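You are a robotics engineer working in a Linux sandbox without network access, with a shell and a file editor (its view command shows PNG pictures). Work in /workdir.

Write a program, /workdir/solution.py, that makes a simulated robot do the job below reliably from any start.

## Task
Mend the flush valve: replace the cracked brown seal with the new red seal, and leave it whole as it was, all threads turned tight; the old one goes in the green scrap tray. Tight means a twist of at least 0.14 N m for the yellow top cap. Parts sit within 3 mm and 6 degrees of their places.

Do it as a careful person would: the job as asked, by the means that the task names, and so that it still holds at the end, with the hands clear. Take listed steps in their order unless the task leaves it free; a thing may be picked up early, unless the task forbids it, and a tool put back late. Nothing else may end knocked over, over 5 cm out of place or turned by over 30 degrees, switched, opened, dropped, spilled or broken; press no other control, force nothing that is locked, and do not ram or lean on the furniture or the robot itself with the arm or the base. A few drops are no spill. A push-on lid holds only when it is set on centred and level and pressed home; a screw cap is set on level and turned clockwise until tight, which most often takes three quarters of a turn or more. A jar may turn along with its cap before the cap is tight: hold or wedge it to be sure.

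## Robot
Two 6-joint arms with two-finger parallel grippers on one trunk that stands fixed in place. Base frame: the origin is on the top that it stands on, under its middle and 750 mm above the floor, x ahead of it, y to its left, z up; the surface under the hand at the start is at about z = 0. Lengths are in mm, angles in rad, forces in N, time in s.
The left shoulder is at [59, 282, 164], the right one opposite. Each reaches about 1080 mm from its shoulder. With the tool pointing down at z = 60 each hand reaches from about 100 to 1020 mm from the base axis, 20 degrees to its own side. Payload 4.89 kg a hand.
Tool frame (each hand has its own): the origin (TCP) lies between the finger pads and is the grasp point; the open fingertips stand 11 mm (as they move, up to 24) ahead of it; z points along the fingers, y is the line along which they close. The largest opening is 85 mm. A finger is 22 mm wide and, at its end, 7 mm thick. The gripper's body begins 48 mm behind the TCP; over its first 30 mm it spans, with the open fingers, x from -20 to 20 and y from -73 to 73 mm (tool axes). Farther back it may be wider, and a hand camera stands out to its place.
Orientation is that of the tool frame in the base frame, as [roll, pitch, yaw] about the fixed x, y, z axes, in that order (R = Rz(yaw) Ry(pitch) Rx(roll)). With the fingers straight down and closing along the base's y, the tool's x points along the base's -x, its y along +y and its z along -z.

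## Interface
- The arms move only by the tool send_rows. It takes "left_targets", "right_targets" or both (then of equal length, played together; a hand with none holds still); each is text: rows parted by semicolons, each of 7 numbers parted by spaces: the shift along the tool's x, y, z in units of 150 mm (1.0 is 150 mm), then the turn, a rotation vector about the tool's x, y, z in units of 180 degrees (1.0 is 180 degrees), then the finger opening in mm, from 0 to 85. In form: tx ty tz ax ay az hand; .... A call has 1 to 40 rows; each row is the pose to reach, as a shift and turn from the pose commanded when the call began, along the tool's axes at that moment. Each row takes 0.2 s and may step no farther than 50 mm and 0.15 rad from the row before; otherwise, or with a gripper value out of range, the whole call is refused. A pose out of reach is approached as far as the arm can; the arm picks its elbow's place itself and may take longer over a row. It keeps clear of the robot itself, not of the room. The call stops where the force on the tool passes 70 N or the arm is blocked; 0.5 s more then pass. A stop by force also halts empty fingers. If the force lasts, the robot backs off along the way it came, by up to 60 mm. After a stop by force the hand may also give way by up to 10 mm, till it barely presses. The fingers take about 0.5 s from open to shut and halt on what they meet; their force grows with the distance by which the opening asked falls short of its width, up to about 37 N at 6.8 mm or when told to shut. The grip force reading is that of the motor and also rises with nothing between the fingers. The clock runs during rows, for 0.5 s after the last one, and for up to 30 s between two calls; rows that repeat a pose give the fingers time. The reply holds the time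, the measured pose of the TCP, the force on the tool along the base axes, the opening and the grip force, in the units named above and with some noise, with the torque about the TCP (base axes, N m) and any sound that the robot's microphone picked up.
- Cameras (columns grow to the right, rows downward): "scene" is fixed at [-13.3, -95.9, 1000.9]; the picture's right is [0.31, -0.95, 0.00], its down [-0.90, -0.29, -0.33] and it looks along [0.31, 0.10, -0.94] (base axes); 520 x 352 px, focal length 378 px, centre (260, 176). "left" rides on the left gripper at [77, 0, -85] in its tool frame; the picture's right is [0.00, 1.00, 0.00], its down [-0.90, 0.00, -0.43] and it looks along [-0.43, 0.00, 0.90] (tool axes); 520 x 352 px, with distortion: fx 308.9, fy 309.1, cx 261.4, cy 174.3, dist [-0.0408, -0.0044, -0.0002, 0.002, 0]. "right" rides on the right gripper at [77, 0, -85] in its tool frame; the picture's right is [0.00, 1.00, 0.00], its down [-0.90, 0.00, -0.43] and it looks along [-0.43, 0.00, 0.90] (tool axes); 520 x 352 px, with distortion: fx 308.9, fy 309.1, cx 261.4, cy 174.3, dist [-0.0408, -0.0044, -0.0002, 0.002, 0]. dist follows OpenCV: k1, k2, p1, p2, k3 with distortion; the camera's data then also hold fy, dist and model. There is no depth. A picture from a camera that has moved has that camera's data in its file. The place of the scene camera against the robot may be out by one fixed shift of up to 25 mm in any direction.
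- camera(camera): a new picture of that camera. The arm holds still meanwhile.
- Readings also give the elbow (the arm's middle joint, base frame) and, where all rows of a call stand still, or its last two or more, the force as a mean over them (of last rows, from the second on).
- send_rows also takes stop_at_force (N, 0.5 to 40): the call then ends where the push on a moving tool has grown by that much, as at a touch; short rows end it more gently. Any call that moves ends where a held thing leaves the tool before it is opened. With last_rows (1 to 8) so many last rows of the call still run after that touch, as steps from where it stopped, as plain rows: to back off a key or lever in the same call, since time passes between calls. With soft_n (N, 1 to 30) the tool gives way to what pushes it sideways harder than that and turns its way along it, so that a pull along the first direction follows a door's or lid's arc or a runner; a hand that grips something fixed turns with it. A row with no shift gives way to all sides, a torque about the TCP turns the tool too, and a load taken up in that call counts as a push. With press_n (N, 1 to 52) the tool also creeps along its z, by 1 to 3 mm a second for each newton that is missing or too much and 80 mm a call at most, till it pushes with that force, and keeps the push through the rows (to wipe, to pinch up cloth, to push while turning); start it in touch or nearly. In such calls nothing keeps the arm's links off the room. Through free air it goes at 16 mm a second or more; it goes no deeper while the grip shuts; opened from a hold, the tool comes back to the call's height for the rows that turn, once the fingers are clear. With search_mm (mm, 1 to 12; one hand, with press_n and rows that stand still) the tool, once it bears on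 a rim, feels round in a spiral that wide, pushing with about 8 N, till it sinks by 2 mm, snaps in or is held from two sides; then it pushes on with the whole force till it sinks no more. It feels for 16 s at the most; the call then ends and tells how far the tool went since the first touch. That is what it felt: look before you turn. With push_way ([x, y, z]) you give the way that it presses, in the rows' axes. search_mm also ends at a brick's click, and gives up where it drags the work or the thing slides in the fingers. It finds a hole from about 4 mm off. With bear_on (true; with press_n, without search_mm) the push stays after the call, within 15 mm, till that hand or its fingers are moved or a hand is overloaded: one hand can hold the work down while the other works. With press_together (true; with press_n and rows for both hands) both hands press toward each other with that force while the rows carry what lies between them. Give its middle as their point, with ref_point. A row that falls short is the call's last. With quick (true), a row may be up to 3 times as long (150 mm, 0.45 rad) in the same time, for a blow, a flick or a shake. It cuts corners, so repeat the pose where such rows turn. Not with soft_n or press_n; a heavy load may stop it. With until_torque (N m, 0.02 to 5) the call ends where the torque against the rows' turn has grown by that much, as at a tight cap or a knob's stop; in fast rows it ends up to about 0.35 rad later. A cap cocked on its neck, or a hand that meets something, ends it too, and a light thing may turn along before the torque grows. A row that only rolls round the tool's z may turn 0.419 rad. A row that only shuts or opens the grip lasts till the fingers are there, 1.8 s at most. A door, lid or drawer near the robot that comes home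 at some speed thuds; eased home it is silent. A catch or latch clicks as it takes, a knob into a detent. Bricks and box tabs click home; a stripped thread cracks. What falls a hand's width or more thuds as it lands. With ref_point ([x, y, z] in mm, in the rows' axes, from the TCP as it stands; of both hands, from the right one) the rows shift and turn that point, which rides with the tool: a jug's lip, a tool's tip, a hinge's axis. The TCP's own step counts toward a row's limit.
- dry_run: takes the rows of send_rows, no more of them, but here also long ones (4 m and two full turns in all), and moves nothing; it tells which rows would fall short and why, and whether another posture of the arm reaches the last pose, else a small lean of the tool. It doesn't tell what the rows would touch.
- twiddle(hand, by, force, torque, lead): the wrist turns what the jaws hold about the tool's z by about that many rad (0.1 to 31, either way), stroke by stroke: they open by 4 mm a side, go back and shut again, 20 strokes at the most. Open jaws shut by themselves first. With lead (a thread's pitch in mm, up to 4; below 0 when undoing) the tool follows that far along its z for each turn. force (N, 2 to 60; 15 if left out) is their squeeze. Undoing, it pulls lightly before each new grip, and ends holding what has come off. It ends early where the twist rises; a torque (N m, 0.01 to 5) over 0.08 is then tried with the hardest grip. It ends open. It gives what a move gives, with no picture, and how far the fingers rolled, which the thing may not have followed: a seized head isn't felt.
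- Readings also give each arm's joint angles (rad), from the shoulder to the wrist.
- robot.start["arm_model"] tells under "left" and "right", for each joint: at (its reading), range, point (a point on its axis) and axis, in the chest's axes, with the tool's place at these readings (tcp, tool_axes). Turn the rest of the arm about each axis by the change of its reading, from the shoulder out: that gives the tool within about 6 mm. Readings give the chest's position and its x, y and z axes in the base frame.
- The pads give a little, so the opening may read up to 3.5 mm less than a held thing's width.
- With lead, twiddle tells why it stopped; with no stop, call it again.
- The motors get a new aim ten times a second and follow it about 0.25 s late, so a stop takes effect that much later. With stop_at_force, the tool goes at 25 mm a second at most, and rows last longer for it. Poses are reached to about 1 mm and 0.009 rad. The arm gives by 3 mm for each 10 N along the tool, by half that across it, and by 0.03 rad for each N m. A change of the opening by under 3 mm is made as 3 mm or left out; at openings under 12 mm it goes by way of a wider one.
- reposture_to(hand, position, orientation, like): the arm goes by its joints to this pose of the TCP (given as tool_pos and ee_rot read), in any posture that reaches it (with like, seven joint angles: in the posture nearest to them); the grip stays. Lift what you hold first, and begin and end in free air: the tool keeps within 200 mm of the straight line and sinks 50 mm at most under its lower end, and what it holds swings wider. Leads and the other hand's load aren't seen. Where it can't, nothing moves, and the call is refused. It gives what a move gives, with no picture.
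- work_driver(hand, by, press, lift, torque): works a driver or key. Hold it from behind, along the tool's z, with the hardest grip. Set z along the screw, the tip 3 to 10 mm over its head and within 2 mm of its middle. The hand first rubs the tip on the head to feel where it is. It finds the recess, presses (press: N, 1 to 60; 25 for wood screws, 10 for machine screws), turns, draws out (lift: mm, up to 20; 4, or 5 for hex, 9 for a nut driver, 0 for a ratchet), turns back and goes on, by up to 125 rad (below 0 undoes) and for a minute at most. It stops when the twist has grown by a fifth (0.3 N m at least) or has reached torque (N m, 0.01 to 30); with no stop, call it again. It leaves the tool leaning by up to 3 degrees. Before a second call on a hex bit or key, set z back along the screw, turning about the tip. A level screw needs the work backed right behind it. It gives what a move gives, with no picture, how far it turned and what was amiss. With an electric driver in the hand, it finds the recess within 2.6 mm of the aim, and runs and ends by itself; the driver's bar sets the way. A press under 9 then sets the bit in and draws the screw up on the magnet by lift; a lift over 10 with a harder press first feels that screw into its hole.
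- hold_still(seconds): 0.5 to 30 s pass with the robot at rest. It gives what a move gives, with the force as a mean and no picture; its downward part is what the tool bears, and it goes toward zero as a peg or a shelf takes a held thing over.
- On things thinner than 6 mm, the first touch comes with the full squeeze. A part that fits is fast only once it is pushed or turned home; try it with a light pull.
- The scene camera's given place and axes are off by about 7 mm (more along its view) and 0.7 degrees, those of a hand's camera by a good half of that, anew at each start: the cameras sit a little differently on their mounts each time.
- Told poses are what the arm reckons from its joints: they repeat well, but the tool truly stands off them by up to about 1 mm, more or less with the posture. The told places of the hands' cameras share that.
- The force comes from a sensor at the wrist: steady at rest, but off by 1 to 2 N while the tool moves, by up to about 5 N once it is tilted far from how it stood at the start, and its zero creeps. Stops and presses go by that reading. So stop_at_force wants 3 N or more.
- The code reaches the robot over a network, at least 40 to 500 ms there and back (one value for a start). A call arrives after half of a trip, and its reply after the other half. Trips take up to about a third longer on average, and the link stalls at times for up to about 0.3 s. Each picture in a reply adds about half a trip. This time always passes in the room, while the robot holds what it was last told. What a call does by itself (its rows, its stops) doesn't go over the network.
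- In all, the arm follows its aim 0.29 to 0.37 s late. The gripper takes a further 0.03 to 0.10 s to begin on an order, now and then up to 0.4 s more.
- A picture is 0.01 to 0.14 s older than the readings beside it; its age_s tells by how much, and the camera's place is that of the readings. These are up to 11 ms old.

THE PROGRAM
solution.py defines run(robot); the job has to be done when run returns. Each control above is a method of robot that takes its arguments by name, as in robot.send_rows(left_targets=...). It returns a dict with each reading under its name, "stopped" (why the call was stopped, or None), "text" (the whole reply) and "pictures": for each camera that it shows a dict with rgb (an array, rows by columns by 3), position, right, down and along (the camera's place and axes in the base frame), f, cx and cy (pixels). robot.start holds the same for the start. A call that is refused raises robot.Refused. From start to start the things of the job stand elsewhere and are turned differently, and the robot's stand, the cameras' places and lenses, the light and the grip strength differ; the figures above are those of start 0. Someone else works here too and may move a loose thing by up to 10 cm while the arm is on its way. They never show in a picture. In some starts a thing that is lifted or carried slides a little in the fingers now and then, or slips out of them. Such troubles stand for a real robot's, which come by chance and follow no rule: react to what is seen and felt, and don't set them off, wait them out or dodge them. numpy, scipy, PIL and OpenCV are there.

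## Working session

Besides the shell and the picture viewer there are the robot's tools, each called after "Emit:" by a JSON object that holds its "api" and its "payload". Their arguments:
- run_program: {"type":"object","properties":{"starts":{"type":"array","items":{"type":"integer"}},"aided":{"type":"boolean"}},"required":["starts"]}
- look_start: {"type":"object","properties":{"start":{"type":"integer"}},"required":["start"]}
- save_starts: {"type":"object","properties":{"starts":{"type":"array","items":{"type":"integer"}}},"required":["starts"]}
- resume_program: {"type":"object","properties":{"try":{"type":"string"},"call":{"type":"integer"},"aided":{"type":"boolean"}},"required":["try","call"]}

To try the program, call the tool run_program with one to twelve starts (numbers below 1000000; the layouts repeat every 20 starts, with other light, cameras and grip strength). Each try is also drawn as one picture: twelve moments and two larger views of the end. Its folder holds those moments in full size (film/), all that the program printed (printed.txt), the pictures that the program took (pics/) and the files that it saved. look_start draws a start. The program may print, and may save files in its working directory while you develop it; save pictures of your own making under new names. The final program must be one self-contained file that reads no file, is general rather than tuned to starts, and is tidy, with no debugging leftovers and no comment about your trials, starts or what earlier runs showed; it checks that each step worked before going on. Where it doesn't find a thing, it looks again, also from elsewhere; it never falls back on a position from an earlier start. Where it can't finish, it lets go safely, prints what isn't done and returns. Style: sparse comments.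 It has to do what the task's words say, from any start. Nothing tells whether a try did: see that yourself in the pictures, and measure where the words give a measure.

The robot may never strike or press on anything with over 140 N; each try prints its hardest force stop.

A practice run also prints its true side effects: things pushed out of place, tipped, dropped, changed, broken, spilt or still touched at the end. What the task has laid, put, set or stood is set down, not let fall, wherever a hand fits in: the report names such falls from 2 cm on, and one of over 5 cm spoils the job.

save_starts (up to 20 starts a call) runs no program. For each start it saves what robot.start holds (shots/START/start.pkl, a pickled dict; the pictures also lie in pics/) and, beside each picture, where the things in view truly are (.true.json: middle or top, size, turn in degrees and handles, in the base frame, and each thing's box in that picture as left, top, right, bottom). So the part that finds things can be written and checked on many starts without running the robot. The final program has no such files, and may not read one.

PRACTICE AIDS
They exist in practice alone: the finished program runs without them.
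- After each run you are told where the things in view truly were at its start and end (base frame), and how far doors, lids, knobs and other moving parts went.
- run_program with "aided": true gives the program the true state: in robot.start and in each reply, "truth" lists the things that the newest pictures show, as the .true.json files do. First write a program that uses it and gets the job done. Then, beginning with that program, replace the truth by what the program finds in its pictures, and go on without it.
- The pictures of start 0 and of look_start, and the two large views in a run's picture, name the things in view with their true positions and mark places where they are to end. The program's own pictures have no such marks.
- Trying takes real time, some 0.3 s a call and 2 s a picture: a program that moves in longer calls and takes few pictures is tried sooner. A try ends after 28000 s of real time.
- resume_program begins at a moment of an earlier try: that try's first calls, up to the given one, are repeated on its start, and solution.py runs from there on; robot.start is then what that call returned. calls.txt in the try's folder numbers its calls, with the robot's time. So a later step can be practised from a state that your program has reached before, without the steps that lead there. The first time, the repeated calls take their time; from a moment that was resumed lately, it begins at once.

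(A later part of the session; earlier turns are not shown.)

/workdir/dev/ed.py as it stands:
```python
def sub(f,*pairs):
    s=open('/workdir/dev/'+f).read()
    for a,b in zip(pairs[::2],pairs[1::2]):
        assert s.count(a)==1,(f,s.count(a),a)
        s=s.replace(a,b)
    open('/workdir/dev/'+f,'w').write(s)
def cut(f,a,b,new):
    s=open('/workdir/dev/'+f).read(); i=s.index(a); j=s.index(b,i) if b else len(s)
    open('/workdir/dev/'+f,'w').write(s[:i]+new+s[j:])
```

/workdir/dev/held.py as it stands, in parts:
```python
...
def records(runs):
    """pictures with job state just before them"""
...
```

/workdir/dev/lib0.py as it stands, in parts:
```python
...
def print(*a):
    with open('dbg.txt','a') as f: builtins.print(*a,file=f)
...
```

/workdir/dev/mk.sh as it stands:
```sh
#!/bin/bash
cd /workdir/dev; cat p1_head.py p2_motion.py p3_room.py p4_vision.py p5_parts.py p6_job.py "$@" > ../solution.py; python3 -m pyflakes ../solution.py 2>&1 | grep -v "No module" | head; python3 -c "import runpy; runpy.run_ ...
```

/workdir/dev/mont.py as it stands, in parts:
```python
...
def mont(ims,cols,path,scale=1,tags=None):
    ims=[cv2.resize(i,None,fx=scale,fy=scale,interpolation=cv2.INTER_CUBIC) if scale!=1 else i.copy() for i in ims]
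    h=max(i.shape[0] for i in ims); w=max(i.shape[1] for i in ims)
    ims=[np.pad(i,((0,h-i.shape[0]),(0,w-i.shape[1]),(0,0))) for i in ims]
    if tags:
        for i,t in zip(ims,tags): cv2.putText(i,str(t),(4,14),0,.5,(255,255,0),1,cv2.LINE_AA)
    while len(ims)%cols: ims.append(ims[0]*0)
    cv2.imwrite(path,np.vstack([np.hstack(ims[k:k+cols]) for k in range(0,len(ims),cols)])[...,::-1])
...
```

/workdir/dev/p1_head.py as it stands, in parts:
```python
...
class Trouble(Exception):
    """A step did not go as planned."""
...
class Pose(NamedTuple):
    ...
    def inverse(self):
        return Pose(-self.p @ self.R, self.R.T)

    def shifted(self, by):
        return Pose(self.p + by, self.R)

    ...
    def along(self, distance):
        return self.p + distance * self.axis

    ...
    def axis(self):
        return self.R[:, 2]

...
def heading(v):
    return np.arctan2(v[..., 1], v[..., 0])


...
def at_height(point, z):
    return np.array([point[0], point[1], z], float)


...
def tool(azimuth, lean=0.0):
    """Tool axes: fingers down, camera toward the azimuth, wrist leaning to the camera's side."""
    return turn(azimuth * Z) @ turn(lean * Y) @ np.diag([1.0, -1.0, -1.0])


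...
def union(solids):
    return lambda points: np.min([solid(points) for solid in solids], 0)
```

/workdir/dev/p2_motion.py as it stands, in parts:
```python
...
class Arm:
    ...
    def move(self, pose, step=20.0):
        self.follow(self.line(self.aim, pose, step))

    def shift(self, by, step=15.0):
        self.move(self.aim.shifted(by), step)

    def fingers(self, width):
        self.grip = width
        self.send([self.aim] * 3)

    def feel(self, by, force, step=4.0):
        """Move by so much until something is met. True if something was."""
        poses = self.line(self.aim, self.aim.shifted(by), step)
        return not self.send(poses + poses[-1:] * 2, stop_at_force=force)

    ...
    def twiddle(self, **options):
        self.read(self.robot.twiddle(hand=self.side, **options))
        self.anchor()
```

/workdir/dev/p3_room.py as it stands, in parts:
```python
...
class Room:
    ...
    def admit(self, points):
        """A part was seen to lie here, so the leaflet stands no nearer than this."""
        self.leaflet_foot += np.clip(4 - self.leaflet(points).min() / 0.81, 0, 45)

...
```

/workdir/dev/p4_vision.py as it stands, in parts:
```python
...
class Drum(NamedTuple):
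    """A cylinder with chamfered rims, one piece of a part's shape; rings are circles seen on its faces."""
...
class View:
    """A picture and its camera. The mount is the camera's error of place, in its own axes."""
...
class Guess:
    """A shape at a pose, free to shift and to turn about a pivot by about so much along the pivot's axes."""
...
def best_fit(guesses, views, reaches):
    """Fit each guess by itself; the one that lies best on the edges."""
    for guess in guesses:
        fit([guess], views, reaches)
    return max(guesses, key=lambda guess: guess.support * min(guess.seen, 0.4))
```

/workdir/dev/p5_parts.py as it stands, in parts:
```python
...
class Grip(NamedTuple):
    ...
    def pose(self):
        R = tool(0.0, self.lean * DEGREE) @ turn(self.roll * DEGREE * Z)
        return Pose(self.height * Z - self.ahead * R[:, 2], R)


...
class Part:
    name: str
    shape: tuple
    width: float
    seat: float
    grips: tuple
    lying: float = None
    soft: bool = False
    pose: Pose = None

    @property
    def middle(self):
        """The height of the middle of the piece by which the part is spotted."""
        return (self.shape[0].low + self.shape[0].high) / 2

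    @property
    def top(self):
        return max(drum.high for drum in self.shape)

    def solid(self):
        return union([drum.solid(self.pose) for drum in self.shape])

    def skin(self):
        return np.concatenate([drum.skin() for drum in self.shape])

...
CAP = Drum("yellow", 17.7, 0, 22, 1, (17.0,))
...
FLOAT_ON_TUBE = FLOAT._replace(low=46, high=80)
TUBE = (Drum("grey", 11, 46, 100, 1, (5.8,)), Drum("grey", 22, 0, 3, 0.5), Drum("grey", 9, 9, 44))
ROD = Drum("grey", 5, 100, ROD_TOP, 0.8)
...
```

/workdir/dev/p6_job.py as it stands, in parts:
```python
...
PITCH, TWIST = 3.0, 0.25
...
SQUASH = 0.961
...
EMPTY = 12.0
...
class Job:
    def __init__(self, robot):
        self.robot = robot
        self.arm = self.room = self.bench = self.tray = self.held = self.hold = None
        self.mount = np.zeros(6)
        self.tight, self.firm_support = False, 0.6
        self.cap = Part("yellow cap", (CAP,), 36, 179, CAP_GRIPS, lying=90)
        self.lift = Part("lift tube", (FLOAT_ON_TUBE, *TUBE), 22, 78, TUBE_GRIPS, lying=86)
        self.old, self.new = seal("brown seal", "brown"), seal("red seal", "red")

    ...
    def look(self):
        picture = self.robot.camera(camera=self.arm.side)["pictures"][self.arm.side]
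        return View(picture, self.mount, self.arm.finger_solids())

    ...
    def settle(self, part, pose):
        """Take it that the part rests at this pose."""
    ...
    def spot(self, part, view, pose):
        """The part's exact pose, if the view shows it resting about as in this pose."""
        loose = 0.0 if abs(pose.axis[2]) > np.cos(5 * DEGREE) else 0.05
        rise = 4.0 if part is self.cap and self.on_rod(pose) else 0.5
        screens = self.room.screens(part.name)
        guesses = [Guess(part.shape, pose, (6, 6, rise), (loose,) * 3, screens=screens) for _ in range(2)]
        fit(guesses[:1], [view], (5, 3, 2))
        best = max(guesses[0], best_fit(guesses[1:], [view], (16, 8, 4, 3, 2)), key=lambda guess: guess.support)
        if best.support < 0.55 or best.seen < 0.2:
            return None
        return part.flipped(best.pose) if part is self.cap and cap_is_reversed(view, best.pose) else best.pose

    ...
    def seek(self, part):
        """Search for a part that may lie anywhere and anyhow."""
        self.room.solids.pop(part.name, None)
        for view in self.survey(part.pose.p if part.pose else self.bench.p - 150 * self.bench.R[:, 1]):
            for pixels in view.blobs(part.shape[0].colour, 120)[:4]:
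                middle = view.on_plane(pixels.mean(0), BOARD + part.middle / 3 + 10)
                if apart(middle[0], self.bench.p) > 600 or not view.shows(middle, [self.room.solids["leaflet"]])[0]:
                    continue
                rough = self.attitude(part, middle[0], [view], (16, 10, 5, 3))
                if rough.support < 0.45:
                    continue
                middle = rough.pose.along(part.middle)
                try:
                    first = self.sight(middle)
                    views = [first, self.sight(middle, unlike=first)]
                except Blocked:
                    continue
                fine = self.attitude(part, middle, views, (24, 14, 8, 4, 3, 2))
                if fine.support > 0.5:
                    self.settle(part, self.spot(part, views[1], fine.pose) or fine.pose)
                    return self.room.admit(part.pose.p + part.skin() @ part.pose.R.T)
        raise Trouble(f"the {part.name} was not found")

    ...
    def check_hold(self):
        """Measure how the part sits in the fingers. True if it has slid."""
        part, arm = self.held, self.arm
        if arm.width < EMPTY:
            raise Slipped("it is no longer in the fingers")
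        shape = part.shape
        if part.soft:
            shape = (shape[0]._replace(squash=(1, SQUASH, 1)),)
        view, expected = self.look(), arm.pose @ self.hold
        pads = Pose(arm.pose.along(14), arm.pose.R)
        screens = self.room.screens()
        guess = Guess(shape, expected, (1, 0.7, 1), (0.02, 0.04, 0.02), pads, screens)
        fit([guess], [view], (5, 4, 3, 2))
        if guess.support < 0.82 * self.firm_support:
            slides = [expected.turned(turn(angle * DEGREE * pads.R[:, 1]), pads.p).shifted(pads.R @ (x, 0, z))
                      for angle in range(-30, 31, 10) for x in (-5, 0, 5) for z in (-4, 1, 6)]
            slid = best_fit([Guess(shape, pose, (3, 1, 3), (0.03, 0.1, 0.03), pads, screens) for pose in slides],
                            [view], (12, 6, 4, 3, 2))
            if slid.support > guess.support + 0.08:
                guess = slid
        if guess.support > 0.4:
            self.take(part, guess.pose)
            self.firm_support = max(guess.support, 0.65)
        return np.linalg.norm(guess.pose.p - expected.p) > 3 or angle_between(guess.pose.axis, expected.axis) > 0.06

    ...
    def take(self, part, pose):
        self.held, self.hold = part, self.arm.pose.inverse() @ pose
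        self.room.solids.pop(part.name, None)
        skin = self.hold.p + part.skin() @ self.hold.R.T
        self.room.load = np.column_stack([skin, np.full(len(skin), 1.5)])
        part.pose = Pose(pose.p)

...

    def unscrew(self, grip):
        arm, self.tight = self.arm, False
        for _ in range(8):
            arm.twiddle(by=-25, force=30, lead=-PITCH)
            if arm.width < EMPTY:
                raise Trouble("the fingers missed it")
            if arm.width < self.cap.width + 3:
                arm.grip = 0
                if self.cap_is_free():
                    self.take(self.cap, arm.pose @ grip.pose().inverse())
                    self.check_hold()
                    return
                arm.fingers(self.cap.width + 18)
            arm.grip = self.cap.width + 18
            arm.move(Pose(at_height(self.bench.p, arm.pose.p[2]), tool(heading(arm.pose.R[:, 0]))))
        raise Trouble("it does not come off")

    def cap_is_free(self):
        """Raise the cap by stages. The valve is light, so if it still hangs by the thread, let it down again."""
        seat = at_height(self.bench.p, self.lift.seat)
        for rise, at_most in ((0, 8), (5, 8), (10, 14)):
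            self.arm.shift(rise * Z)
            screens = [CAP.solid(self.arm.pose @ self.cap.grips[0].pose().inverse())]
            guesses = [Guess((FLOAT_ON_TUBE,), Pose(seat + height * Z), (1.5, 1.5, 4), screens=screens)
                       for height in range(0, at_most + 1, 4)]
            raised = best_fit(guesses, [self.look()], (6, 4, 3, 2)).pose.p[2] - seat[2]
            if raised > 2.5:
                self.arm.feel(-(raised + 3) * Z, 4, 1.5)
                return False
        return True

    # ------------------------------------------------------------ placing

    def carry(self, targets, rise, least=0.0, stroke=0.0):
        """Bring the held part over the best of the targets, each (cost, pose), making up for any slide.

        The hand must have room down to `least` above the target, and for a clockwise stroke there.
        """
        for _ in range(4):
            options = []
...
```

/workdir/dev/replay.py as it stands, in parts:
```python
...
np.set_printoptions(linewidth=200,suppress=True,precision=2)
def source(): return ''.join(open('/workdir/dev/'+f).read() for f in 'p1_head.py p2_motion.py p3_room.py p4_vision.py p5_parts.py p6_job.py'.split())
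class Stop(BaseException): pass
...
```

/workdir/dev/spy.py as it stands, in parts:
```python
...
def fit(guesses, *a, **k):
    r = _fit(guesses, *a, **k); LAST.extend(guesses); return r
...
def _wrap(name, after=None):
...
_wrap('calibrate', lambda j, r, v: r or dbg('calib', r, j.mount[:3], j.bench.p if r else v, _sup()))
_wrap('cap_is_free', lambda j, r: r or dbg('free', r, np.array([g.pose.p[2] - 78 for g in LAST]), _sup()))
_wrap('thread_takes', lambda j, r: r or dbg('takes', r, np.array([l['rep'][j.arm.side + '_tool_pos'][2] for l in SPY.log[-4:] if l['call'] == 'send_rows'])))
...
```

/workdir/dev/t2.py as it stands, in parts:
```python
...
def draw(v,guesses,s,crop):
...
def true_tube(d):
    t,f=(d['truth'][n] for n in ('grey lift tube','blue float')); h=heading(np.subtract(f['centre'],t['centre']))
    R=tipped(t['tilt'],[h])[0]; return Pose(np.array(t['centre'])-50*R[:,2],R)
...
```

View /workdir/v/a.png

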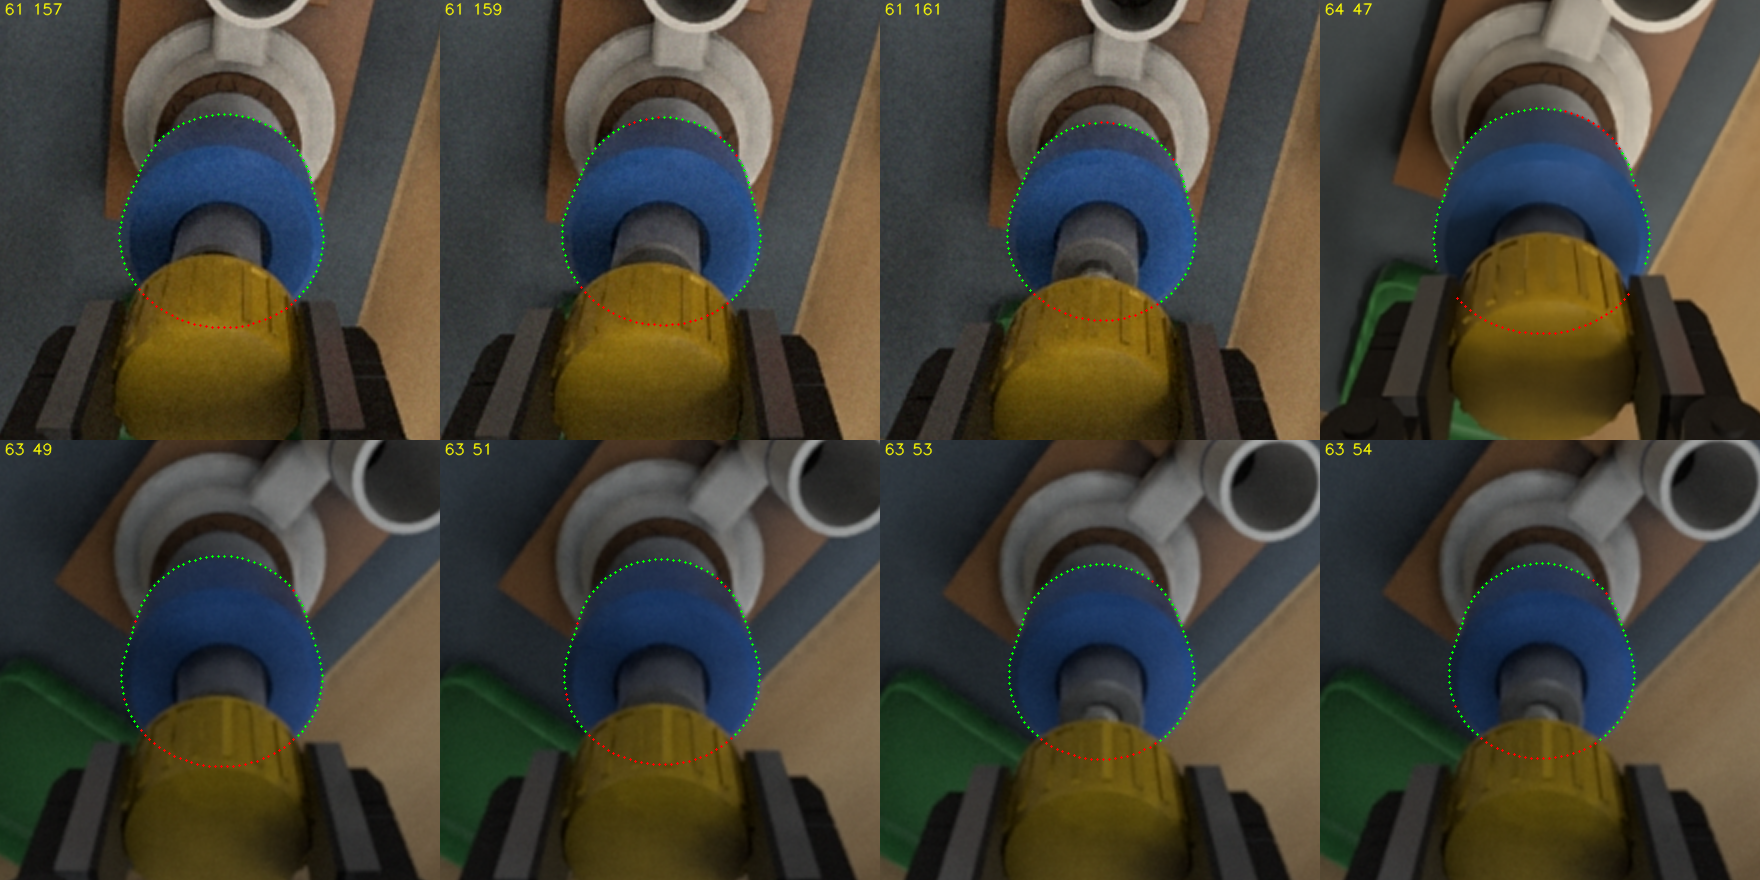

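```bash
cd /workdir/dev; python3 - <<'E'
from ed import *
sub('p5_parts.py',
'''TUBE = (Drum("grey", 11, 46, 100, 1, (5.8,)), Drum("grey", 22, 0, 3, 0.5), Drum("grey", 9, 9, 44))''',
'''TUBE = (Drum("grey", 11, 8, 100, 1, (5.8,)), Drum("grey", 22, 0, 3, 0.5), Drum("grey", 16, 43, 46, 0.5))''',
'''    soft: bool = False
    pose: Pose = None
''','''    soft: bool = False
    play: float = 0.0
    pose: Pose = None
''',
'''    def solid(self):
        return union(''','''    def shapes(self, pose):
        """How it may look in a pose: unless it stands, its first piece may have slid along its axis."""
        first, *rest = self.shape
        return [(first._replace(low=first.low + slide, high=first.high + slide), *rest)
                for slide in np.arange(0, self.play * (pose.tilt > 1) + 1, 3)]

    def solid(self):
        return union(''')
sub('p6_job.py',
'TUBE_GRIPS, lying=86)','TUBE_GRIPS, lying=86, play=12)',
'''        guesses = [Guess(part.shape, pose, (6, 6, rise), (loose,) * 3, screens=screens) for _ in range(2)]
        fit(guesses[:1], [view], (5, 3, 2))
        best = max(guesses[0], best_fit(guesses[1:], [view], (16, 8, 4, 3, 2)), key=lambda guess: guess.support)
''','''        best = max((best_fit([Guess(shape, pose, (6, 6, rise), (loose,) * 3, screens=screens)
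                              for shape in part.shapes(pose)], [view], reaches)
                    for reaches in ((5, 3, 2), (16, 8, 4, 3, 2))), key=lambda guess: guess.support)
''',
'''        shape = part.shape
        if part.soft:
            shape = (shape[0]._replace(squash=(1, SQUASH, 1)),)
        view, expected = self.look(), arm.pose @ self.hold
''','''        view, expected = self.look(), arm.pose @ self.hold
        shapes = [(part.shape[0]._replace(squash=(1, SQUASH, 1)),)] if part.soft else part.shapes(expected)
''',
'''        guess = Guess(shape, expected, (1, 0.7, 1), (0.02, 0.04, 0.02), pads, screens)
        fit([guess], [view], (5, 4, 3, 2))
''','''        guess = best_fit([Guess(shape, expected, (1, 0.7, 1), (0.02, 0.04, 0.02), pads, screens) for shape in shapes],
                         [view], (5, 4, 3, 2))
''',
'''            slid = best_fit([Guess(shape, pose, (3, 1, 3), (0.03, 0.1, 0.03), pads, screens) for pose in slides],
                            [view], (12, 6, 4, 3, 2))''',
'''            slid = best_fit([Guess(guess.shape, pose, (3, 1, 3), (0.03, 0.1, 0.03), pads, screens) for pose in slides],
                            [view], (12, 6, 4, 3, 2))''')
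cut('p6_job.py','    def unscrew(self, grip):','    # ------------------------------------------------------------ placing',
'''    def unscrew(self, grip):
        """Undo the cap till it hangs free in the fingers. One that already sits high is first just tried."""
        arm, cap, self.tight = self.arm, self.cap, False
        for attempt in range(8):
            if attempt == 0 and cap.pose.p[2] > cap.seat + 7:
                arm.fingers(0)
            else:
                arm.twiddle(by=-25, force=30, lead=-PITCH)
            if arm.width < EMPTY:
                raise Trouble("the fingers missed it")
            if arm.width < cap.width + 3:
                arm.grip = 0
                if self.cap_is_free(grip):
                    self.take(cap, arm.pose @ grip.pose().inverse())
                    self.check_hold()
                    return
                arm.fingers(cap.width + 18)
            arm.grip = cap.width + 18
            arm.move(Pose(at_height(cap.pose.p, arm.pose.p[2]), tool(heading(arm.pose.R[:, 0]))))
        raise Trouble("it does not come off")

    def cap_is_free(self, grip):
        """Raise the cap by stages. The valve is light, so if it still hangs by the thread, let it down again."""
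        seat = at_height(self.arm.pose.p, self.lift.seat)
        for rise, at_most in ((0, 8), (5, 8), (10, 14)):
            self.arm.shift(rise * Z)
            screens = [CAP.solid(self.arm.pose @ grip.pose().inverse())]
            guesses = [Guess((FLOAT_ON_TUBE,), Pose(seat + height * Z), (2, 2, 4), screens=screens)
                       for height in range(0, at_most + 1, 4)]
            if best_fit(guesses, [self.look()], (8, 4, 3, 2)).pose.p[2] > seat[2] + 2.5:
                self.arm.feel(-22 * Z, 4, 1.5)
                return False
        return True

''')
sub('spy.py',"_wrap('cap_is_free', lambda j, r: r or","_wrap('cap_is_free', lambda j, r, g: r or")
E
cat > t4.py <<'E'
from t2 import *
J=Job(None)
ims=[];tags=[]
for run,idx in (('017_start63',(110,113)),('017_start64',(116,)),('017_start67',(131,)),('017_start76',(217,220))):
    for d in records([run]):
        if d['i'] in idx:
            v=View(d['pic'],d['mount'],fingers(d['hand'],d['w'])); P=true_tube(d)
            gs=[Guess(s,P.shifted(3*P.axis),(6,6,.5),(.05,)*3) for s in J.lift.shapes(P)]
            g=best_fit(gs,[v],(16,8,4,3,2)); print(run,d['i'],[(round(x.support,2),round(x.seen,2)) for x in gs],(g.pose.along(50)-P.along(50)))
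            ims.append(draw(v,[g],2,220)); tags.append(f"{run[-2:]} {d['i']} {g.support:.2f}")
mont(ims,3,'/workdir/v/a.png',1,tags)
E
python3 t4.py
```

```text
017_start63 110 [(np.float64(0.72), np.float64(0.77)), (np.float64(0.86), np.float64(0.75)), (np.float64(0.55), np.float64(0.77)), (np.float64(0.58), np.float64(0.77)), (np.float64(0.47), np.float64(0.77))] [-0.34  0.7   0.73]
017_start63 113 [(np.float64(0.46), np.float64(0.64)), (np.float64(0.64), np.float64(0.63)), (np.float64(0.64), np.float64(0.62)), (np.float64(0.55), np.float64(0.61)), (np.float64(0.34), np.float64(0.61))] [-2.18  1.39  0.73]
017_start64 116 [(np.float64(0.62), np.float64(0.48)), (np.float64(0.78), np.float64(0.52)), (np.float64(0.67), np.float64(0.55)), (np.float64(0.62), np.float64(0.53)), (np.float64(0.54), np.float64(0.53))] [ 0.03 -0.31  0.71]
017_start67 131 [(np.float64(0.86), np.float64(0.65)), (np.float64(0.86), np.float64(0.69)), (np.float64(0.67), np.float64(0.7)), (np.float64(0.61), np.float64(0.71)), (np.float64(0.58), np.float64(0.73))] [ 0.03 -2.55  2.44]
017_start76 217 [(np.float64(0.63), np.float64(0.76)), (np.float64(0.63), np.float64(0.82)), (np.float64(0.7), np.float64(0.82)), (np.float64(0.8), np.float64(0.78)), (np.float64(0.73), np.float64(0.76))] [ 0.02 -0.27 -1.67]
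017_start76 220 [(np.float64(0.56), np.float64(0.75)), (np.float64(0.49), np.float64(0.77)), (np.float64(0.7), np.float64(0.76)), (np.float64(0.83), np.float64(0.76)), (np.float64(0.56), np.float64(0.76))] [-0.25 -1.42 -0.34]
```

View /workdir/v/a.png

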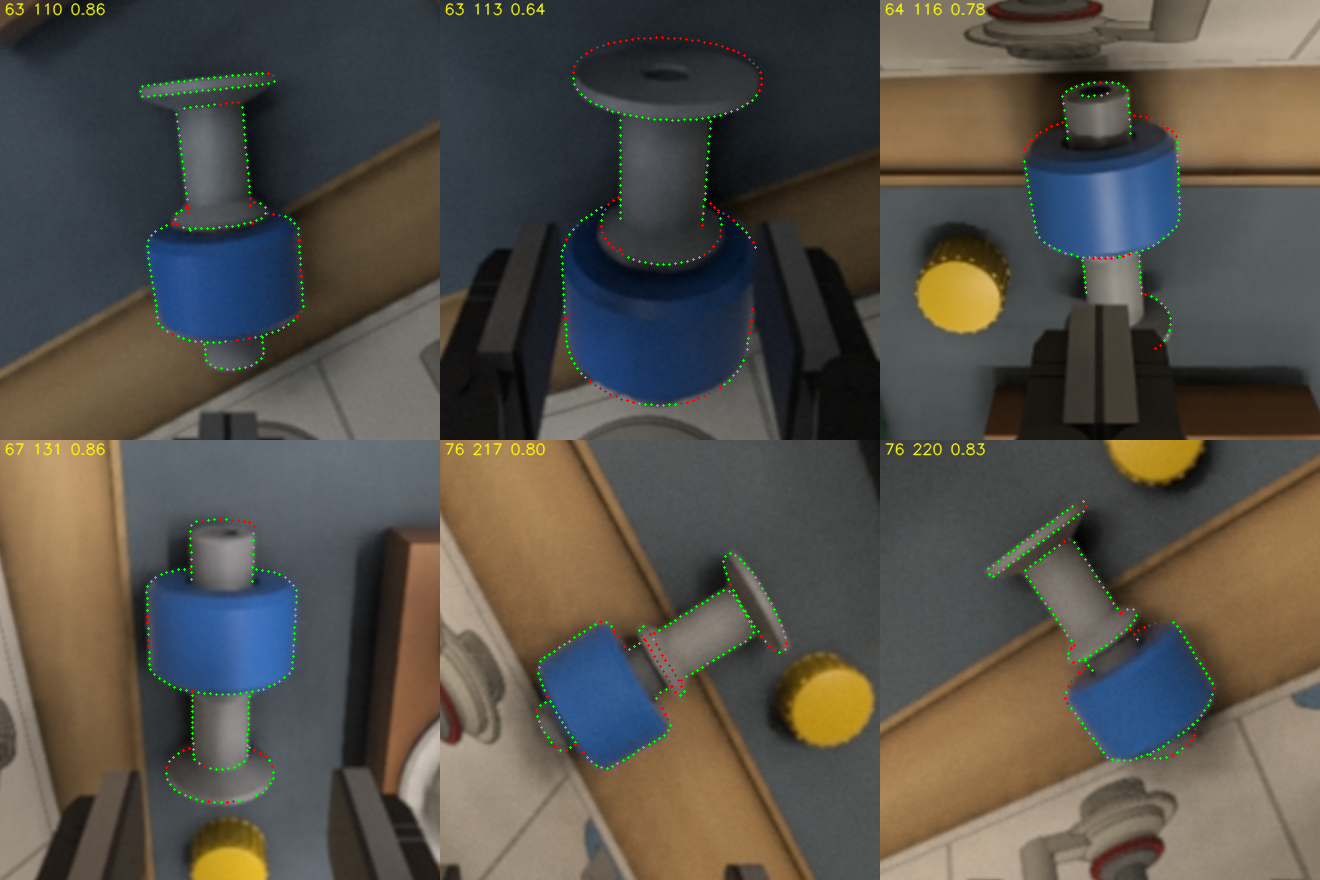

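```bash
cd /workdir/dev; python3 - <<'E'
from ed import *
sub('p6_job.py',
'''                if fine.support > 0.5:
                    self.settle(part, self.spot(part, views[1], fine.pose) or fine.pose)
                    return self.room.admit(part.pose.p + part.skin() @ part.pose.R.T)
''','''                skin = fine.pose.p + part.skin() @ fine.pose.R.T
                if fine.support > 0.5 and skin[:, 2].min() > -6:
                    self.settle(part, self.spot(part, views[1], fine.pose) or fine.pose)
                    return self.room.admit(skin)
''')
E
./mk.sh spy.py
```

```text
(no output)
```

Emit:
{"api": "run_program", "payload": {"starts": [22,26,27,28,35,37,38,39], "aided": true}}

```text
start 22: the program ran to its end; ended at 530 s after 196 calls; force stops 0; side effects: none; picture: runs/018_start22/film.png
truly, at the start (base frame, mm): new red seal middle [225.0, 5.0, 25.0], turned -90.0 degrees; grey lift tube middle [255.0, 195.0, 128.0], turned -90.0 degrees; blue float middle [255.0, 195.0, 141.0], turned -90.0 degrees; yellow top cap middle [255.0, 195.0, 190.0], turned -90.0 degrees; cracked brown seal middle [255.0, 195.0, 75.0], turned -90.0 degrees; valve scrap top [240.0, 360.0, 12.0], turned -90.0 degrees; small orange t-shirt middle [529.0, -396.0, 36.0], its own corners (two of the hem, then the upper outer ends) [[615.0, -382.0, 6.0], [537.0, -400.0, 5.0], [481.0, -297.0, 5.0], [586.0, -470.0, 5.0]], the middle of its top edge [439.0, -368.0, 6.0], 21% lying open; pale blue wash basin middle [530.0, -387.0, 50.0], turned -90.0 degrees
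truly, at the end (base frame, mm): new red seal middle [254.0, 196.0, 75.0], turned -44.0 degrees; grey lift tube middle [254.0, 195.0, 128.0], turned -89.0 degrees; blue float middle [254.0, 195.0, 141.0], turned -89.0 degrees; yellow top cap middle [254.0, 195.0, 190.0], turned -51.0 degrees; cracked brown seal middle [238.0, 360.0, 15.0], turned -89.0 degrees; valve scrap top [240.0, 360.0, 12.0], turned -90.0 degrees; green scrap tray middle [240.0, 360.0, 21.0], turned -90.0 degrees; small orange t-shirt middle [529.0, -396.0, 36.0], its own corners (two of the hem, then the upper outer ends) [[615.0, -382.0, 6.0], [537.0, -400.0, 5.0], [481.0, -297.0, 5.0], [586.0, -470.0, 5.0]], the middle of its top edge [439.0, -368.0, 6.0], 21% lying open; pale blue wash basin middle [530.0, -387.0, 50.0], turned -90.0 degrees; flush valve body middle [255.0, 176.0, 103.0], turned -89.0 degrees; valve repair board middle [285.0, 185.0, 31.0], turned -90.0 degrees; flush valve leaflet middle [541.0, 170.0, 133.0], turned -92.0 degrees; peg tray middle [220.0, -720.0, 118.0], turned -90.0 degrees
The valve has its new seal and is tight; the old seal is in the scrap tray.

start 26: the program ran to its end; ended at 560 s after 240 calls; force stops 0; side effects: none; picture: runs/018_start26/film.png
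truly, at the start (base frame, mm): new red seal middle [225.0, -145.0, 25.0], turned -90.0 degrees; grey lift tube middle [255.0, 45.0, 128.0], turned -90.0 degrees; blue float middle [255.0, 45.0, 141.0], turned -90.0 degrees; yellow top cap middle [255.0, 45.0, 190.0], turned -90.0 degrees; cracked brown seal middle [255.0, 45.0, 75.0], turned -90.0 degrees; valve scrap top [240.0, 210.0, 12.0], turned -90.0 degrees; flush valve leaflet middle [543.0, -21.0, 133.0], turned -88.0 degrees; flush valve body middle [255.0, 26.0, 103.0], turned -90.0 degrees; green scrap tray middle [240.0, 210.0, 21.0], turned -90.0 degrees; pale blue wash basin middle [530.0, -537.0, 50.0], turned -90.0 degrees; small orange t-shirt middle [529.0, -546.0, 36.0], its own corners (two of the hem, then the upper outer ends) [[615.0, -532.0, 6.0], [537.0, -550.0, 5.0], [481.0, -447.0, 5.0], [586.0, -620.0, 5.0]], the middle of its top edge [439.0, -518.0, 6.0], 21% lying open; valve repair board middle [285.0, 35.0, 31.0], turned -90.0 degrees
truly, at the end (base frame, mm): new red seal middle [255.0, 45.0, 75.0], turned -54.0 degrees; grey lift tube middle [255.0, 45.0, 128.0], turned -89.0 degrees; blue float middle [254.0, 45.0, 141.0], turned -89.0 degrees; yellow top cap middle [255.0, 45.0, 190.0], turned -143.0 degrees; cracked brown seal middle [238.0, 206.0, 15.0], turned -16.0 degrees; valve scrap top [240.0, 210.0, 12.0], turned -90.0 degrees; green scrap tray middle [240.0, 210.0, 21.0], turned -90.0 degrees; small orange t-shirt middle [529.0, -546.0, 36.0], its own corners (two of the hem, then the upper outer ends) [[615.0, -532.0, 6.0], [537.0, -550.0, 5.0], [481.0, -447.0, 5.0], [586.0, -620.0, 5.0]], the middle of its top edge [439.0, -518.0, 6.0], 21% lying open; pale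 blue wash basin middle [530.0, -537.0, 50.0], turned -90.0 degrees; flush valve body middle [256.0, 26.0, 103.0], turned -90.0 degrees
red seal: the part slipped out of the fingers
The valve has its new seal and is tight; the old seal is in the scrap tray.

start 27: the program ran to its end; ended at 557 s after 206 calls; force stops 0; side effects: none; picture: runs/018_start27/film.png
truly, at the start (base frame, mm): new red seal middle [275.0, -95.0, 25.0], turned -90.0 degrees; grey lift tube middle [305.0, 95.0, 128.0], turned -90.0 degrees; blue float middle [305.0, 95.0, 141.0], turned -90.0 degrees; yellow top cap middle [305.0, 95.0, 190.0], turned -90.0 degrees; cracked brown seal middle [305.0, 95.0, 75.0], turned -90.0 degrees; valve scrap top [290.0, 260.0, 12.0], turned -90.0 degrees; small orange t-shirt middle [579.0, -496.0, 36.0], its own corners (two of the hem, then the upper outer ends) [[665.0, -482.0, 6.0], [587.0, -500.0, 5.0], [531.0, -397.0, 5.0], [636.0, -570.0, 5.0]], the middle of its top edge [489.0, -468.0, 6.0], 21% lying open; pale blue wash basin middle [580.0, -487.0, 50.0], turned -90.0 degrees; green scrap tray middle [290.0, 260.0, 21.0], turned -90.0 degrees; flush valve leaflet middle [603.0, 52.0, 133.0], turned -86.0 degrees; flush valve body middle [305.0, 76.0, 103.0], turned -90.0 degrees; valve repair board middle [335.0, 85.0, 31.0], turned -90.0 degrees
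truly, at the end (base frame, mm): new red seal middle [304.0, 95.0, 75.0], turned -29.0 degrees; grey lift tube middle [305.0, 95.0, 128.0], turned -89.0 degrees; blue float middle [305.0, 95.0, 141.0], turned -89.0 degrees; yellow top cap middle [305.0, 95.0, 190.0], turned -59.0 degrees; cracked brown seal middle [289.0, 259.0, 15.0], turned -120.0 degrees; valve scrap top [290.0, 260.0, 12.0], turned -90.0 degrees; green scrap tray middle [290.0, 260.0, 21.0], turned -90.0 degrees; small orange t-shirt middle [579.0, -496.0, 36.0], its own corners (two of the hem, then the upper outer ends) [[665.0, -482.0, 6.0], [587.0, -500.0, 5.0], [531.0, -397.0, 5.0], [636.0, -570.0, 5.0]], the middle of its top edge [489.0, -468.0, 6.0], 21% lying open; pale blue wash basin middle [580.0, -487.0, 50.0], turned -90.0 degrees; flush valve body middle [305.0, 76.0, 103.0], turned -89.0 degrees; valve repair board middle [335.0, 85.0, 31.0], turned -90.0 degrees
The valve has its new seal and is tight; the old seal is in the scrap tray.

start 28: the program ran to its end; ended at 584 s after 213 calls; force stops 0; side effects: none; picture: runs/018_start28/film.png
truly, at the start (base frame, mm): new red seal middle [225.0, -145.0, 25.0], turned -90.0 degrees; grey lift tube middle [255.0, 45.0, 128.0], turned -90.0 degrees; blue float middle [255.0, 45.0, 141.0], turned -90.0 degrees; yellow top cap middle [255.0, 45.0, 190.0], turned -90.0 degrees; cracked brown seal middle [255.0, 45.0, 75.0], turned -90.0 degrees; valve scrap top [240.0, 210.0, 12.0], turned -90.0 degrees; flush valve leaflet middle [544.0, -11.0, 133.0], turned -89.0 degrees; pale blue wash basin middle [530.0, -537.0, 50.0], turned -90.0 degrees; small orange t-shirt middle [529.0, -546.0, 36.0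], its own corners (two of the hem, then the upper outer ends) [[615.0, -532.0, 6.0], [537.0, -550.0, 5.0], [481.0, -447.0, 5.0], [586.0, -620.0, 5.0]], the middle of its top edge [439.0, -518.0, 6.0], 21% lying open; flush valve body middle [255.0, 26.0, 103.0], turned -90.0 degrees; green scrap tray middle [240.0, 210.0, 21.0], turned -90.0 degrees
truly, at the end (base frame, mm): new red seal middle [254.0, 44.0, 75.0], turned 29.0 degrees; grey lift tube middle [255.0, 44.0, 128.0], turned -90.0 degrees; blue float middle [254.0, 43.0, 141.0], turned -90.0 degrees; yellow top cap middle [255.0, 44.0, 190.0], turned -65.0 degrees; cracked brown seal middle [239.0, 209.0, 15.0], turned -165.0 degrees; valve scrap top [240.0, 210.0, 12.0], turned -90.0 degrees; green scrap tray middle [240.0, 210.0, 21.0], turned -90.0 degrees; small orange t-shirt middle [529.0, -546.0, 36.0], its own corners (two of the hem, then the upper outer ends) [[615.0, -532.0, 6.0], [537.0, -550.0, 5.0], [481.0, -447.0, 5.0], [586.0, -620.0, 5.0]], the middle of its top edge [439.0, -518.0, 6.0], 21% lying open; pale blue wash basin middle [530.0, -537.0, 50.0], turned -90.0 degrees; flush valve body middle [254.0, 25.0, 103.0], turned -91.0 degrees
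yellow cap: it is not where it was
The valve has its new seal and is tight; the old seal is in the scrap tray.

start 35: the program ran to its end; ended at 512 s after 204 calls; force stops 0; side effects: none; picture: runs/018_start35/film.png
truly, at the start (base frame, mm): new red seal middle [225.0, -145.0, 25.0], turned -90.0 degrees; grey lift tube middle [255.0, 45.0, 128.0], turned -90.0 degrees; blue float middle [255.0, 45.0, 141.0], turned -90.0 degrees; yellow top cap middle [255.0, 45.0, 190.0], turned -90.0 degrees; cracked brown seal middle [255.0, 45.0, 75.0], turned -90.0 degrees; valve scrap top [240.0, 210.0, 12.0], turned -90.0 degrees; flush valve leaflet middle [571.0, -11.0, 133.0], turned -91.0 degrees; pale blue wash basin middle [530.0, -537.0, 50.0], turned -90.0 degrees; small orange t-shirt middle [529.0, -546.0, 36.0], its own corners (two of the hem, then the upper outer ends) [[615.0, -532.0, 6.0], [537.0, -550.0, 5.0], [481.0, -447.0, 5.0], [586.0, -620.0, 5.0]], the middle of its top edge [439.0, -518.0, 6.0], 21% lying open; flush valve body middle [255.0, 26.0, 103.0], turned -90.0 degrees; green scrap tray middle [240.0, 210.0, 21.0], turned -90.0 degrees
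truly, at the end (base frame, mm): new red seal middle [255.0, 44.0, 75.0], turned 46.0 degrees; grey lift tube middle [255.0, 44.0, 128.0], turned -90.0 degrees; blue float middle [255.0, 44.0, 141.0], turned -90.0 degrees; cracked brown seal middle [239.0, 211.0, 15.0], turned -165.0 degrees; valve scrap top [240.0, 210.0, 12.0], turned -90.0 degrees; green scrap tray middle [240.0, 210.0, 21.0], turned -90.0 degrees; small orange t-shirt middle [529.0, -546.0, 36.0], its own corners (two of the hem, then the upper outer ends) [[615.0, -532.0, 6.0], [537.0, -550.0, 5.0], [481.0, -447.0, 5.0], [586.0, -620.0, 5.0]], the middle of its top edge [439.0, -518.0, 6.0], 21% lying open; pale blue wash basin middle [530.0, -537.0, 50.0], turned -90.0 degrees; flush valve body middle [255.0, 25.0, 103.0], turned -89.0 degrees
The valve has its new seal and is tight; the old seal is in the scrap tray.

start 37: the program ran to its end; ended at 513 s after 238 calls; force stops 0; side effects: valve seal is still touched; picture: runs/018_start37/film.png
truly, at the start (base frame, mm): new red seal middle [225.0, -145.0, 25.0], turned -90.0 degrees; grey lift tube middle [255.0, 45.0, 128.0], turned -90.0 degrees; blue float middle [255.0, 45.0, 141.0], turned -90.0 degrees; yellow top cap middle [255.0, 45.0, 190.0], turned -90.0 degrees; cracked brown seal middle [255.0, 45.0, 75.0], turned -90.0 degrees; valve scrap top [240.0, 210.0, 12.0], turned -90.0 degrees; flush valve leaflet middle [565.0, -24.0, 133.0], turned -86.0 degrees; flush valve body middle [255.0, 26.0, 103.0], turned -90.0 degrees; green scrap tray middle [240.0, 210.0, 21.0], turned -90.0 degrees; pale blue wash basin middle [530.0, -537.0, 50.0], turned -90.0 degrees; small orange t-shirt middle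 [529.0, -546.0, 36.0], its own corners (two of the hem, then the upper outer ends) [[615.0, -532.0, 6.0], [537.0, -550.0, 5.0], [481.0, -447.0, 5.0], [586.0, -620.0, 5.0]], the middle of its top edge [439.0, -518.0, 6.0], 21% lying open; valve repair board middle [285.0, 35.0, 31.0], turned -90.0 degrees
truly, at the end (base frame, mm): new red seal middle [245.0, 44.0, 261.0], turned 63.0 degrees; grey lift tube middle [366.0, -14.0, 58.0], turned -90.0 degrees; blue float middle [366.0, -14.0, 71.0], turned -90.0 degrees; yellow top cap middle [366.0, 105.0, 19.0], turned 36.0 degrees; cracked brown seal middle [240.0, 211.0, 15.0], turned -165.0 degrees; valve scrap top [240.0, 210.0, 12.0], turned -90.0 degrees; flush valve body middle [255.0, 26.0, 103.0], turned -89.0 degrees; valve repair board middle [285.0, 35.0, 31.0], turned -90.0 degrees; green scrap tray middle [240.0, 210.0, 21.0], turned -90.0 degrees; small orange t-shirt middle [529.0, -546.0, 36.0], its own corners (two of the hem, then the upper outer ends) [[615.0, -532.0, 6.0], [537.0, -550.0, 5.0], [481.0, -447.0, 5.0], [586.0, -620.0, 5.0]], the middle of its top edge [439.0, -518.0, 6.0], 21% lying open; pale blue wash basin middle [530.0, -537.0, 50.0], turned -90.0 degrees; flush valve leaflet middle [565.0, -24.0, 133.0], turned -86.0 degrees
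red seal: it does not go on the rod
red seal: there is no clear way for the arm
red seal: there is no clear way for the arm
red seal: there is no clear way for the arm
red seal: there is no clear way for the arm

start 38: the program ran to its end; ended at 530 s after 196 calls; force stops 0; side effects: none; picture: runs/018_start38/film.png
truly, at the start (base frame, mm): new red seal middle [225.0, -145.0, 25.0], turned -90.0 degrees; grey lift tube middle [255.0, 45.0, 128.0], turned -90.0 degrees; blue float middle [255.0, 45.0, 141.0], turned -90.0 degrees; yellow top cap middle [255.0, 45.0, 190.0], turned -90.0 degrees; cracked brown seal middle [255.0, 45.0, 75.0], turned -90.0 degrees; valve scrap top [240.0, 210.0, 12.0], turned -90.0 degrees; flush valve leaflet middle [547.0, -28.0, 133.0], turned -93.0 degrees; pale blue wash basin middle [530.0, -537.0, 50.0], turned -90.0 degrees; small orange t-shirt middle [529.0, -546.0, 36.0], its own corners (two of the hem, then the upper outer ends) [[615.0, -532.0, 6.0], [537.0, -550.0, 5.0], [481.0, -447.0, 5.0], [586.0, -620.0, 5.0]], the middle of its top edge [439.0, -518.0, 6.0], 21% lying open; green scrap tray middle [240.0, 210.0, 21.0], turned -90.0 degrees; flush valve body middle [255.0, 26.0, 103.0], turned -90.0 degrees; valve repair board middle [285.0, 35.0, 31.0], turned -90.0 degrees
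truly, at the end (base frame, mm): new red seal middle [254.0, 45.0, 75.0], turned 28.0 degrees; grey lift tube middle [254.0, 44.0, 128.0], turned -89.0 degrees; blue float middle [254.0, 44.0, 141.0], turned -89.0 degrees; yellow top cap middle [254.0, 44.0, 190.0], turned -112.0 degrees; cracked brown seal middle [238.0, 211.0, 15.0], turned 0.0 degrees; valve scrap top [240.0, 210.0, 12.0], turned -90.0 degrees; green scrap tray middle [240.0, 210.0, 21.0], turned -90.0 degrees; small orange t-shirt middle [529.0, -546.0, 36.0], its own corners (two of the hem, then the upper outer ends) [[615.0, -532.0, 6.0], [537.0, -550.0, 5.0], [481.0, -447.0, 5.0], [586.0, -620.0, 5.0]], the middle of its top edge [439.0, -518.0, 6.0], 21% lying open; pale blue wash basin middle [530.0, -537.0, 50.0], turned -90.0 degrees; flush valve body middle [254.0, 25.0, 103.0], turned -89.0 degrees
The valve has its new seal and is tight; the old seal is in the scrap tray.

start 39: the program ran to its end; ended at 539 s after 224 calls; force stops 0; side effects: none; picture: runs/018_start39/film.png
truly, at the start (base frame, mm): new red seal middle [125.0, -145.0, 25.0], turned -90.0 degrees; grey lift tube middle [155.0, 45.0, 128.0], turned -90.0 degrees; blue float middle [155.0, 45.0, 141.0], turned -90.0 degrees; yellow top cap middle [155.0, 45.0, 190.0], turned -90.0 degrees; cracked brown seal middle [155.0, 45.0, 75.0], turned -90.0 degrees; valve scrap top [140.0, 210.0, 12.0], turned -90.0 degrees; flush valve leaflet middle [431.0, -14.0, 133.0], turned -89.0 degrees; pale blue wash basin middle [430.0, -537.0, 50.0], turned -90.0 degrees; small orange t-shirt middle [429.0, -546.0, 36.0], its own corners (two of the hem, then the upper outer ends) [[515.0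, -532.0, 6.0], [437.0, -550.0, 5.0], [381.0, -447.0, 5.0], [486.0, -620.0, 5.0]], the middle of its top edge [339.0, -518.0, 6.0], 21% lying open
truly, at the end (base frame, mm): new red seal middle [155.0, 45.0, 75.0], turned -46.0 degrees; grey lift tube middle [155.0, 45.0, 128.0], turned -120.0 degrees; blue float middle [155.0, 44.0, 141.0], turned -119.0 degrees; yellow top cap middle [155.0, 45.0, 190.0], turned -97.0 degrees; cracked brown seal middle [137.0, 208.0, 15.0], turned -15.0 degrees; valve scrap top [140.0, 210.0, 12.0], turned -90.0 degrees; small orange t-shirt middle [429.0, -546.0, 36.0], its own corners (two of the hem, then the upper outer ends) [[515.0, -532.0, 6.0], [437.0, -550.0, 5.0], [381.0, -447.0, 5.0], [486.0, -620.0, 5.0]], the middle of its top edge [339.0, -518.0, 6.0], 21% lying open; pale blue wash basin middle [430.0, -537.0, 50.0], turned -90.0 degrees; green scrap tray middle [140.0, 210.0, 21.0], turned -90.0 degrees; flush valve leaflet middle [431.0, -14.0, 133.0], turned -89.0 degrees
red seal: it sticks on the rod
The valve has its new seal and is tight; the old seal is in the scrap tray.
```

```bash
cd /workdir/dev; for s in 37 39 26 35; do echo == $s; cut -c1-200 ../runs/018_start$s/dbg.txt; done
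```

```text
== 37
123@326 hold pick.red red SLID err [-9.4,-2.3,-2.7] tilt 26 4 in [-8.7,-0.4,18.9] -60 w 51.4 az 15 0.93/64
125@332 hold pick.red red  err [-10.5,-3.0,-2.0] tilt 25 5 in [-9.8,0.3,19.5] -59 w 51.4 az 15 0.93/1
128@342 hold carry red  err [10.8,-3.3,1.8] tilt 2 24 in [-9.0,-0.0,20.3] -61 w 51.4 az 164 0.66/64
132@352 hold slide_on.red red  err [10.7,-2.8,1.4] tilt 0 26 in [-8.9,-0.1,20.3] -61 w 51.4 az 164 0.58/1
136@358 hold slide_on.red red  err [11.2,-3.2,2.3] tilt 0 27 in [-9.1,-0.1,20.4] -61 w 51.4 az 164 0.63/1
140@363 hold slide_on.red red  err [11.0,-3.0,1.9] tilt 1 26 in [-9.1,-0.2,20.3] -61 w 51.4 az 164 0.61/1
144@369 hold slide_on.red red  err [11.3,-3.2,1.5] tilt 0 27 in [-8.9,-0.1,20.8] -61 w 51.4 az 164 0.64/1
148@375 hold slide_on.red red  err [11.2,-2.5,1.6] tilt 0 26 in [-9.1,0.1,20.6] -61 w 51.4 az 164 0.63/1
152@381 hold slide_on.red red  err [11.1,-3.1,1.6] tilt 0 26 in [-9.4,0.4,20.9] -61 w 51.4 az 164 0.60/1
156@387 hold slide_on.red red  err [10.7,-2.8,2.2] tilt 0 26 in [-9.2,-0.2,20.8] -61 w 51.4 az 164 0.64/1
160@392 hold slide_on.red red  err [11.2,-3.5,2.0] tilt 0 26 in [-9.4,-0.1,20.9] -61 w 51.4 az 164 0.64/1
164@398 hold slide_on.red red  err [10.7,-2.6,1.9] tilt 0 26 in [-9.1,-0.2,20.8] -61 w 51.4 az 165 0.62/1
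168@404 hold slide_on.red red  err [10.9,-3.1,2.2] tilt 0 27 in [-8.8,0.1,20.7] -61 w 51.4 az 165 0.65/1
172@410 hold slide_on.red red  err [11.1,-3.0,2.2] tilt 0 26 in [-8.9,-0.1,20.4] -61 w 51.4 az 164 0.62/1
176@416 hold slide_on.red red  err [10.9,-3.1,2.3] tilt 0 27 in [-9.1,0.1,20.6] -61 w 51.4 az 164 0.65/1
180@422 hold slide_on.red red  err [11.0,-2.5,1.7] tilt 0 26 in [-9.4,-0.0,21.0] -62 w 51.4 az 165 0.62/1
184@428 hold slide_on.red red  err [10.9,-3.3,2.0] tilt 0 27 in [-8.9,-0.3,21.0] -61 w 51.4 az 165 0.67/1
188@434 hold slide_on.red red  err [11.0,-2.6,1.7] tilt 0 26 in [-9.2,-0.1,20.8] -61 w 51.4 az 164 0.59/1
192@439 hold slide_on.red red  err [10.9,-3.1,2.1] tilt 0 27 in [-9.4,0.1,20.9] -61 w 51.4 az 165 0.62/1
196@445 hold slide_on.red red  err [11.8,-3.1,1.7] tilt 0 26 in [-9.5,-0.0,20.6] -61 w 51.4 az 165 0.61/1
200@451 hold slide_on.red red  err [11.8,-2.4,2.5] tilt 0 27 in [-9.5,0.2,20.7] -61 w 51.4 az 164 0.61/1
204@457 hold slide_on.red red  err [11.3,-3.2,2.5] tilt 0 26 in [-9.4,0.1,20.7] -61 w 51.4 az 165 0.65/1
208@463 hold slide_on.red red  err [11.0,-3.1,2.2] tilt 0 27 in [-9.2,-0.3,20.3] -61 w 51.4 az 164 0.61/1
212@469 hold slide_on.red red  err [10.7,-3.1,2.2] tilt 0 27 in [-9.2,0.3,20.7] -62 w 51.4 az 165 0.60/1
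216@475 hold slide_on.red red  err [11.4,-3.3,1.7] tilt 0 27 in [-9.3,0.1,20.9] -61 w 51.4 az 164 0.62/1
220@480 hold slide_on.red red  err [11.3,-3.2,1.7] tilt 0 27 in [-9.0,-0.2,21.0] -61 w 51.4 az 165 0.61/1
224@486 hold slide_on.red red  err [11.0,-2.8,2.2] tilt 0 27 in [-9.5,0.2,21.0] -61 w 51.4 az 165 0.62/1
228@492 hold slide_on.red red  err [11.9,-2.3,2.3] tilt 0 26 in [-9.4,0.1,20.9] -61 w 51.4 az 164 0.62/1
228@492 TROUBLE slide_on.red it does not go on the rod [233.9,47.9,204.1]
230@496 TROUBLE set_aside.red/carry there is no clear way for the arm [233.8,47.9,216.6]
232@500 TROUBLE set_aside.red/carry there is no clear way for the arm [233.9,48.0,228.7]
234@504 TROUBLE set_aside.red/carry there is no clear way for the arm [233.8,47.8,240.3]
236@509 TROUBLE set_aside.red/carry there is no clear way for the arm [233.9,48.1,252.8]
238@513 GAVE UP
== 39
134@312 TROUBLE slide_on.red it sticks on the rod [155.9,47.0,95.3]
224@539 END cpu 27 dry 0
== 26
144@326 seek red seal err [-0.6,0.3,-0.2] tilt 0 0 0.97/2
240@560 END cpu 34 dry 0
== 35
125@298 hold pick.red red SLID err [-9.8,-4.2,-1.8] tilt 25 2 in [-6.5,1.1,20.5] -60 w 52.1 az 15 0.76/64
128@311 hold carry red SLID err [3.0,-0.7,1.7] tilt 25 25 in [-0.7,-0.1,13.4] -35 w 52.1 az 165 0.67/64
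135@322 hold slide_on.red red  err [1.8,-0.2,0.3] tilt 0 0 in [0.0,-0.1,12.4] -35 w 52.1 az 151 0.92/1
139@327 hold slide_on.red red  err [1.9,0.2,0.7] tilt 0 0 in [-0.1,0.0,12.3] -35 w 52.1 az 150 0.91/1
204@512 END cpu 34 dry 0
```

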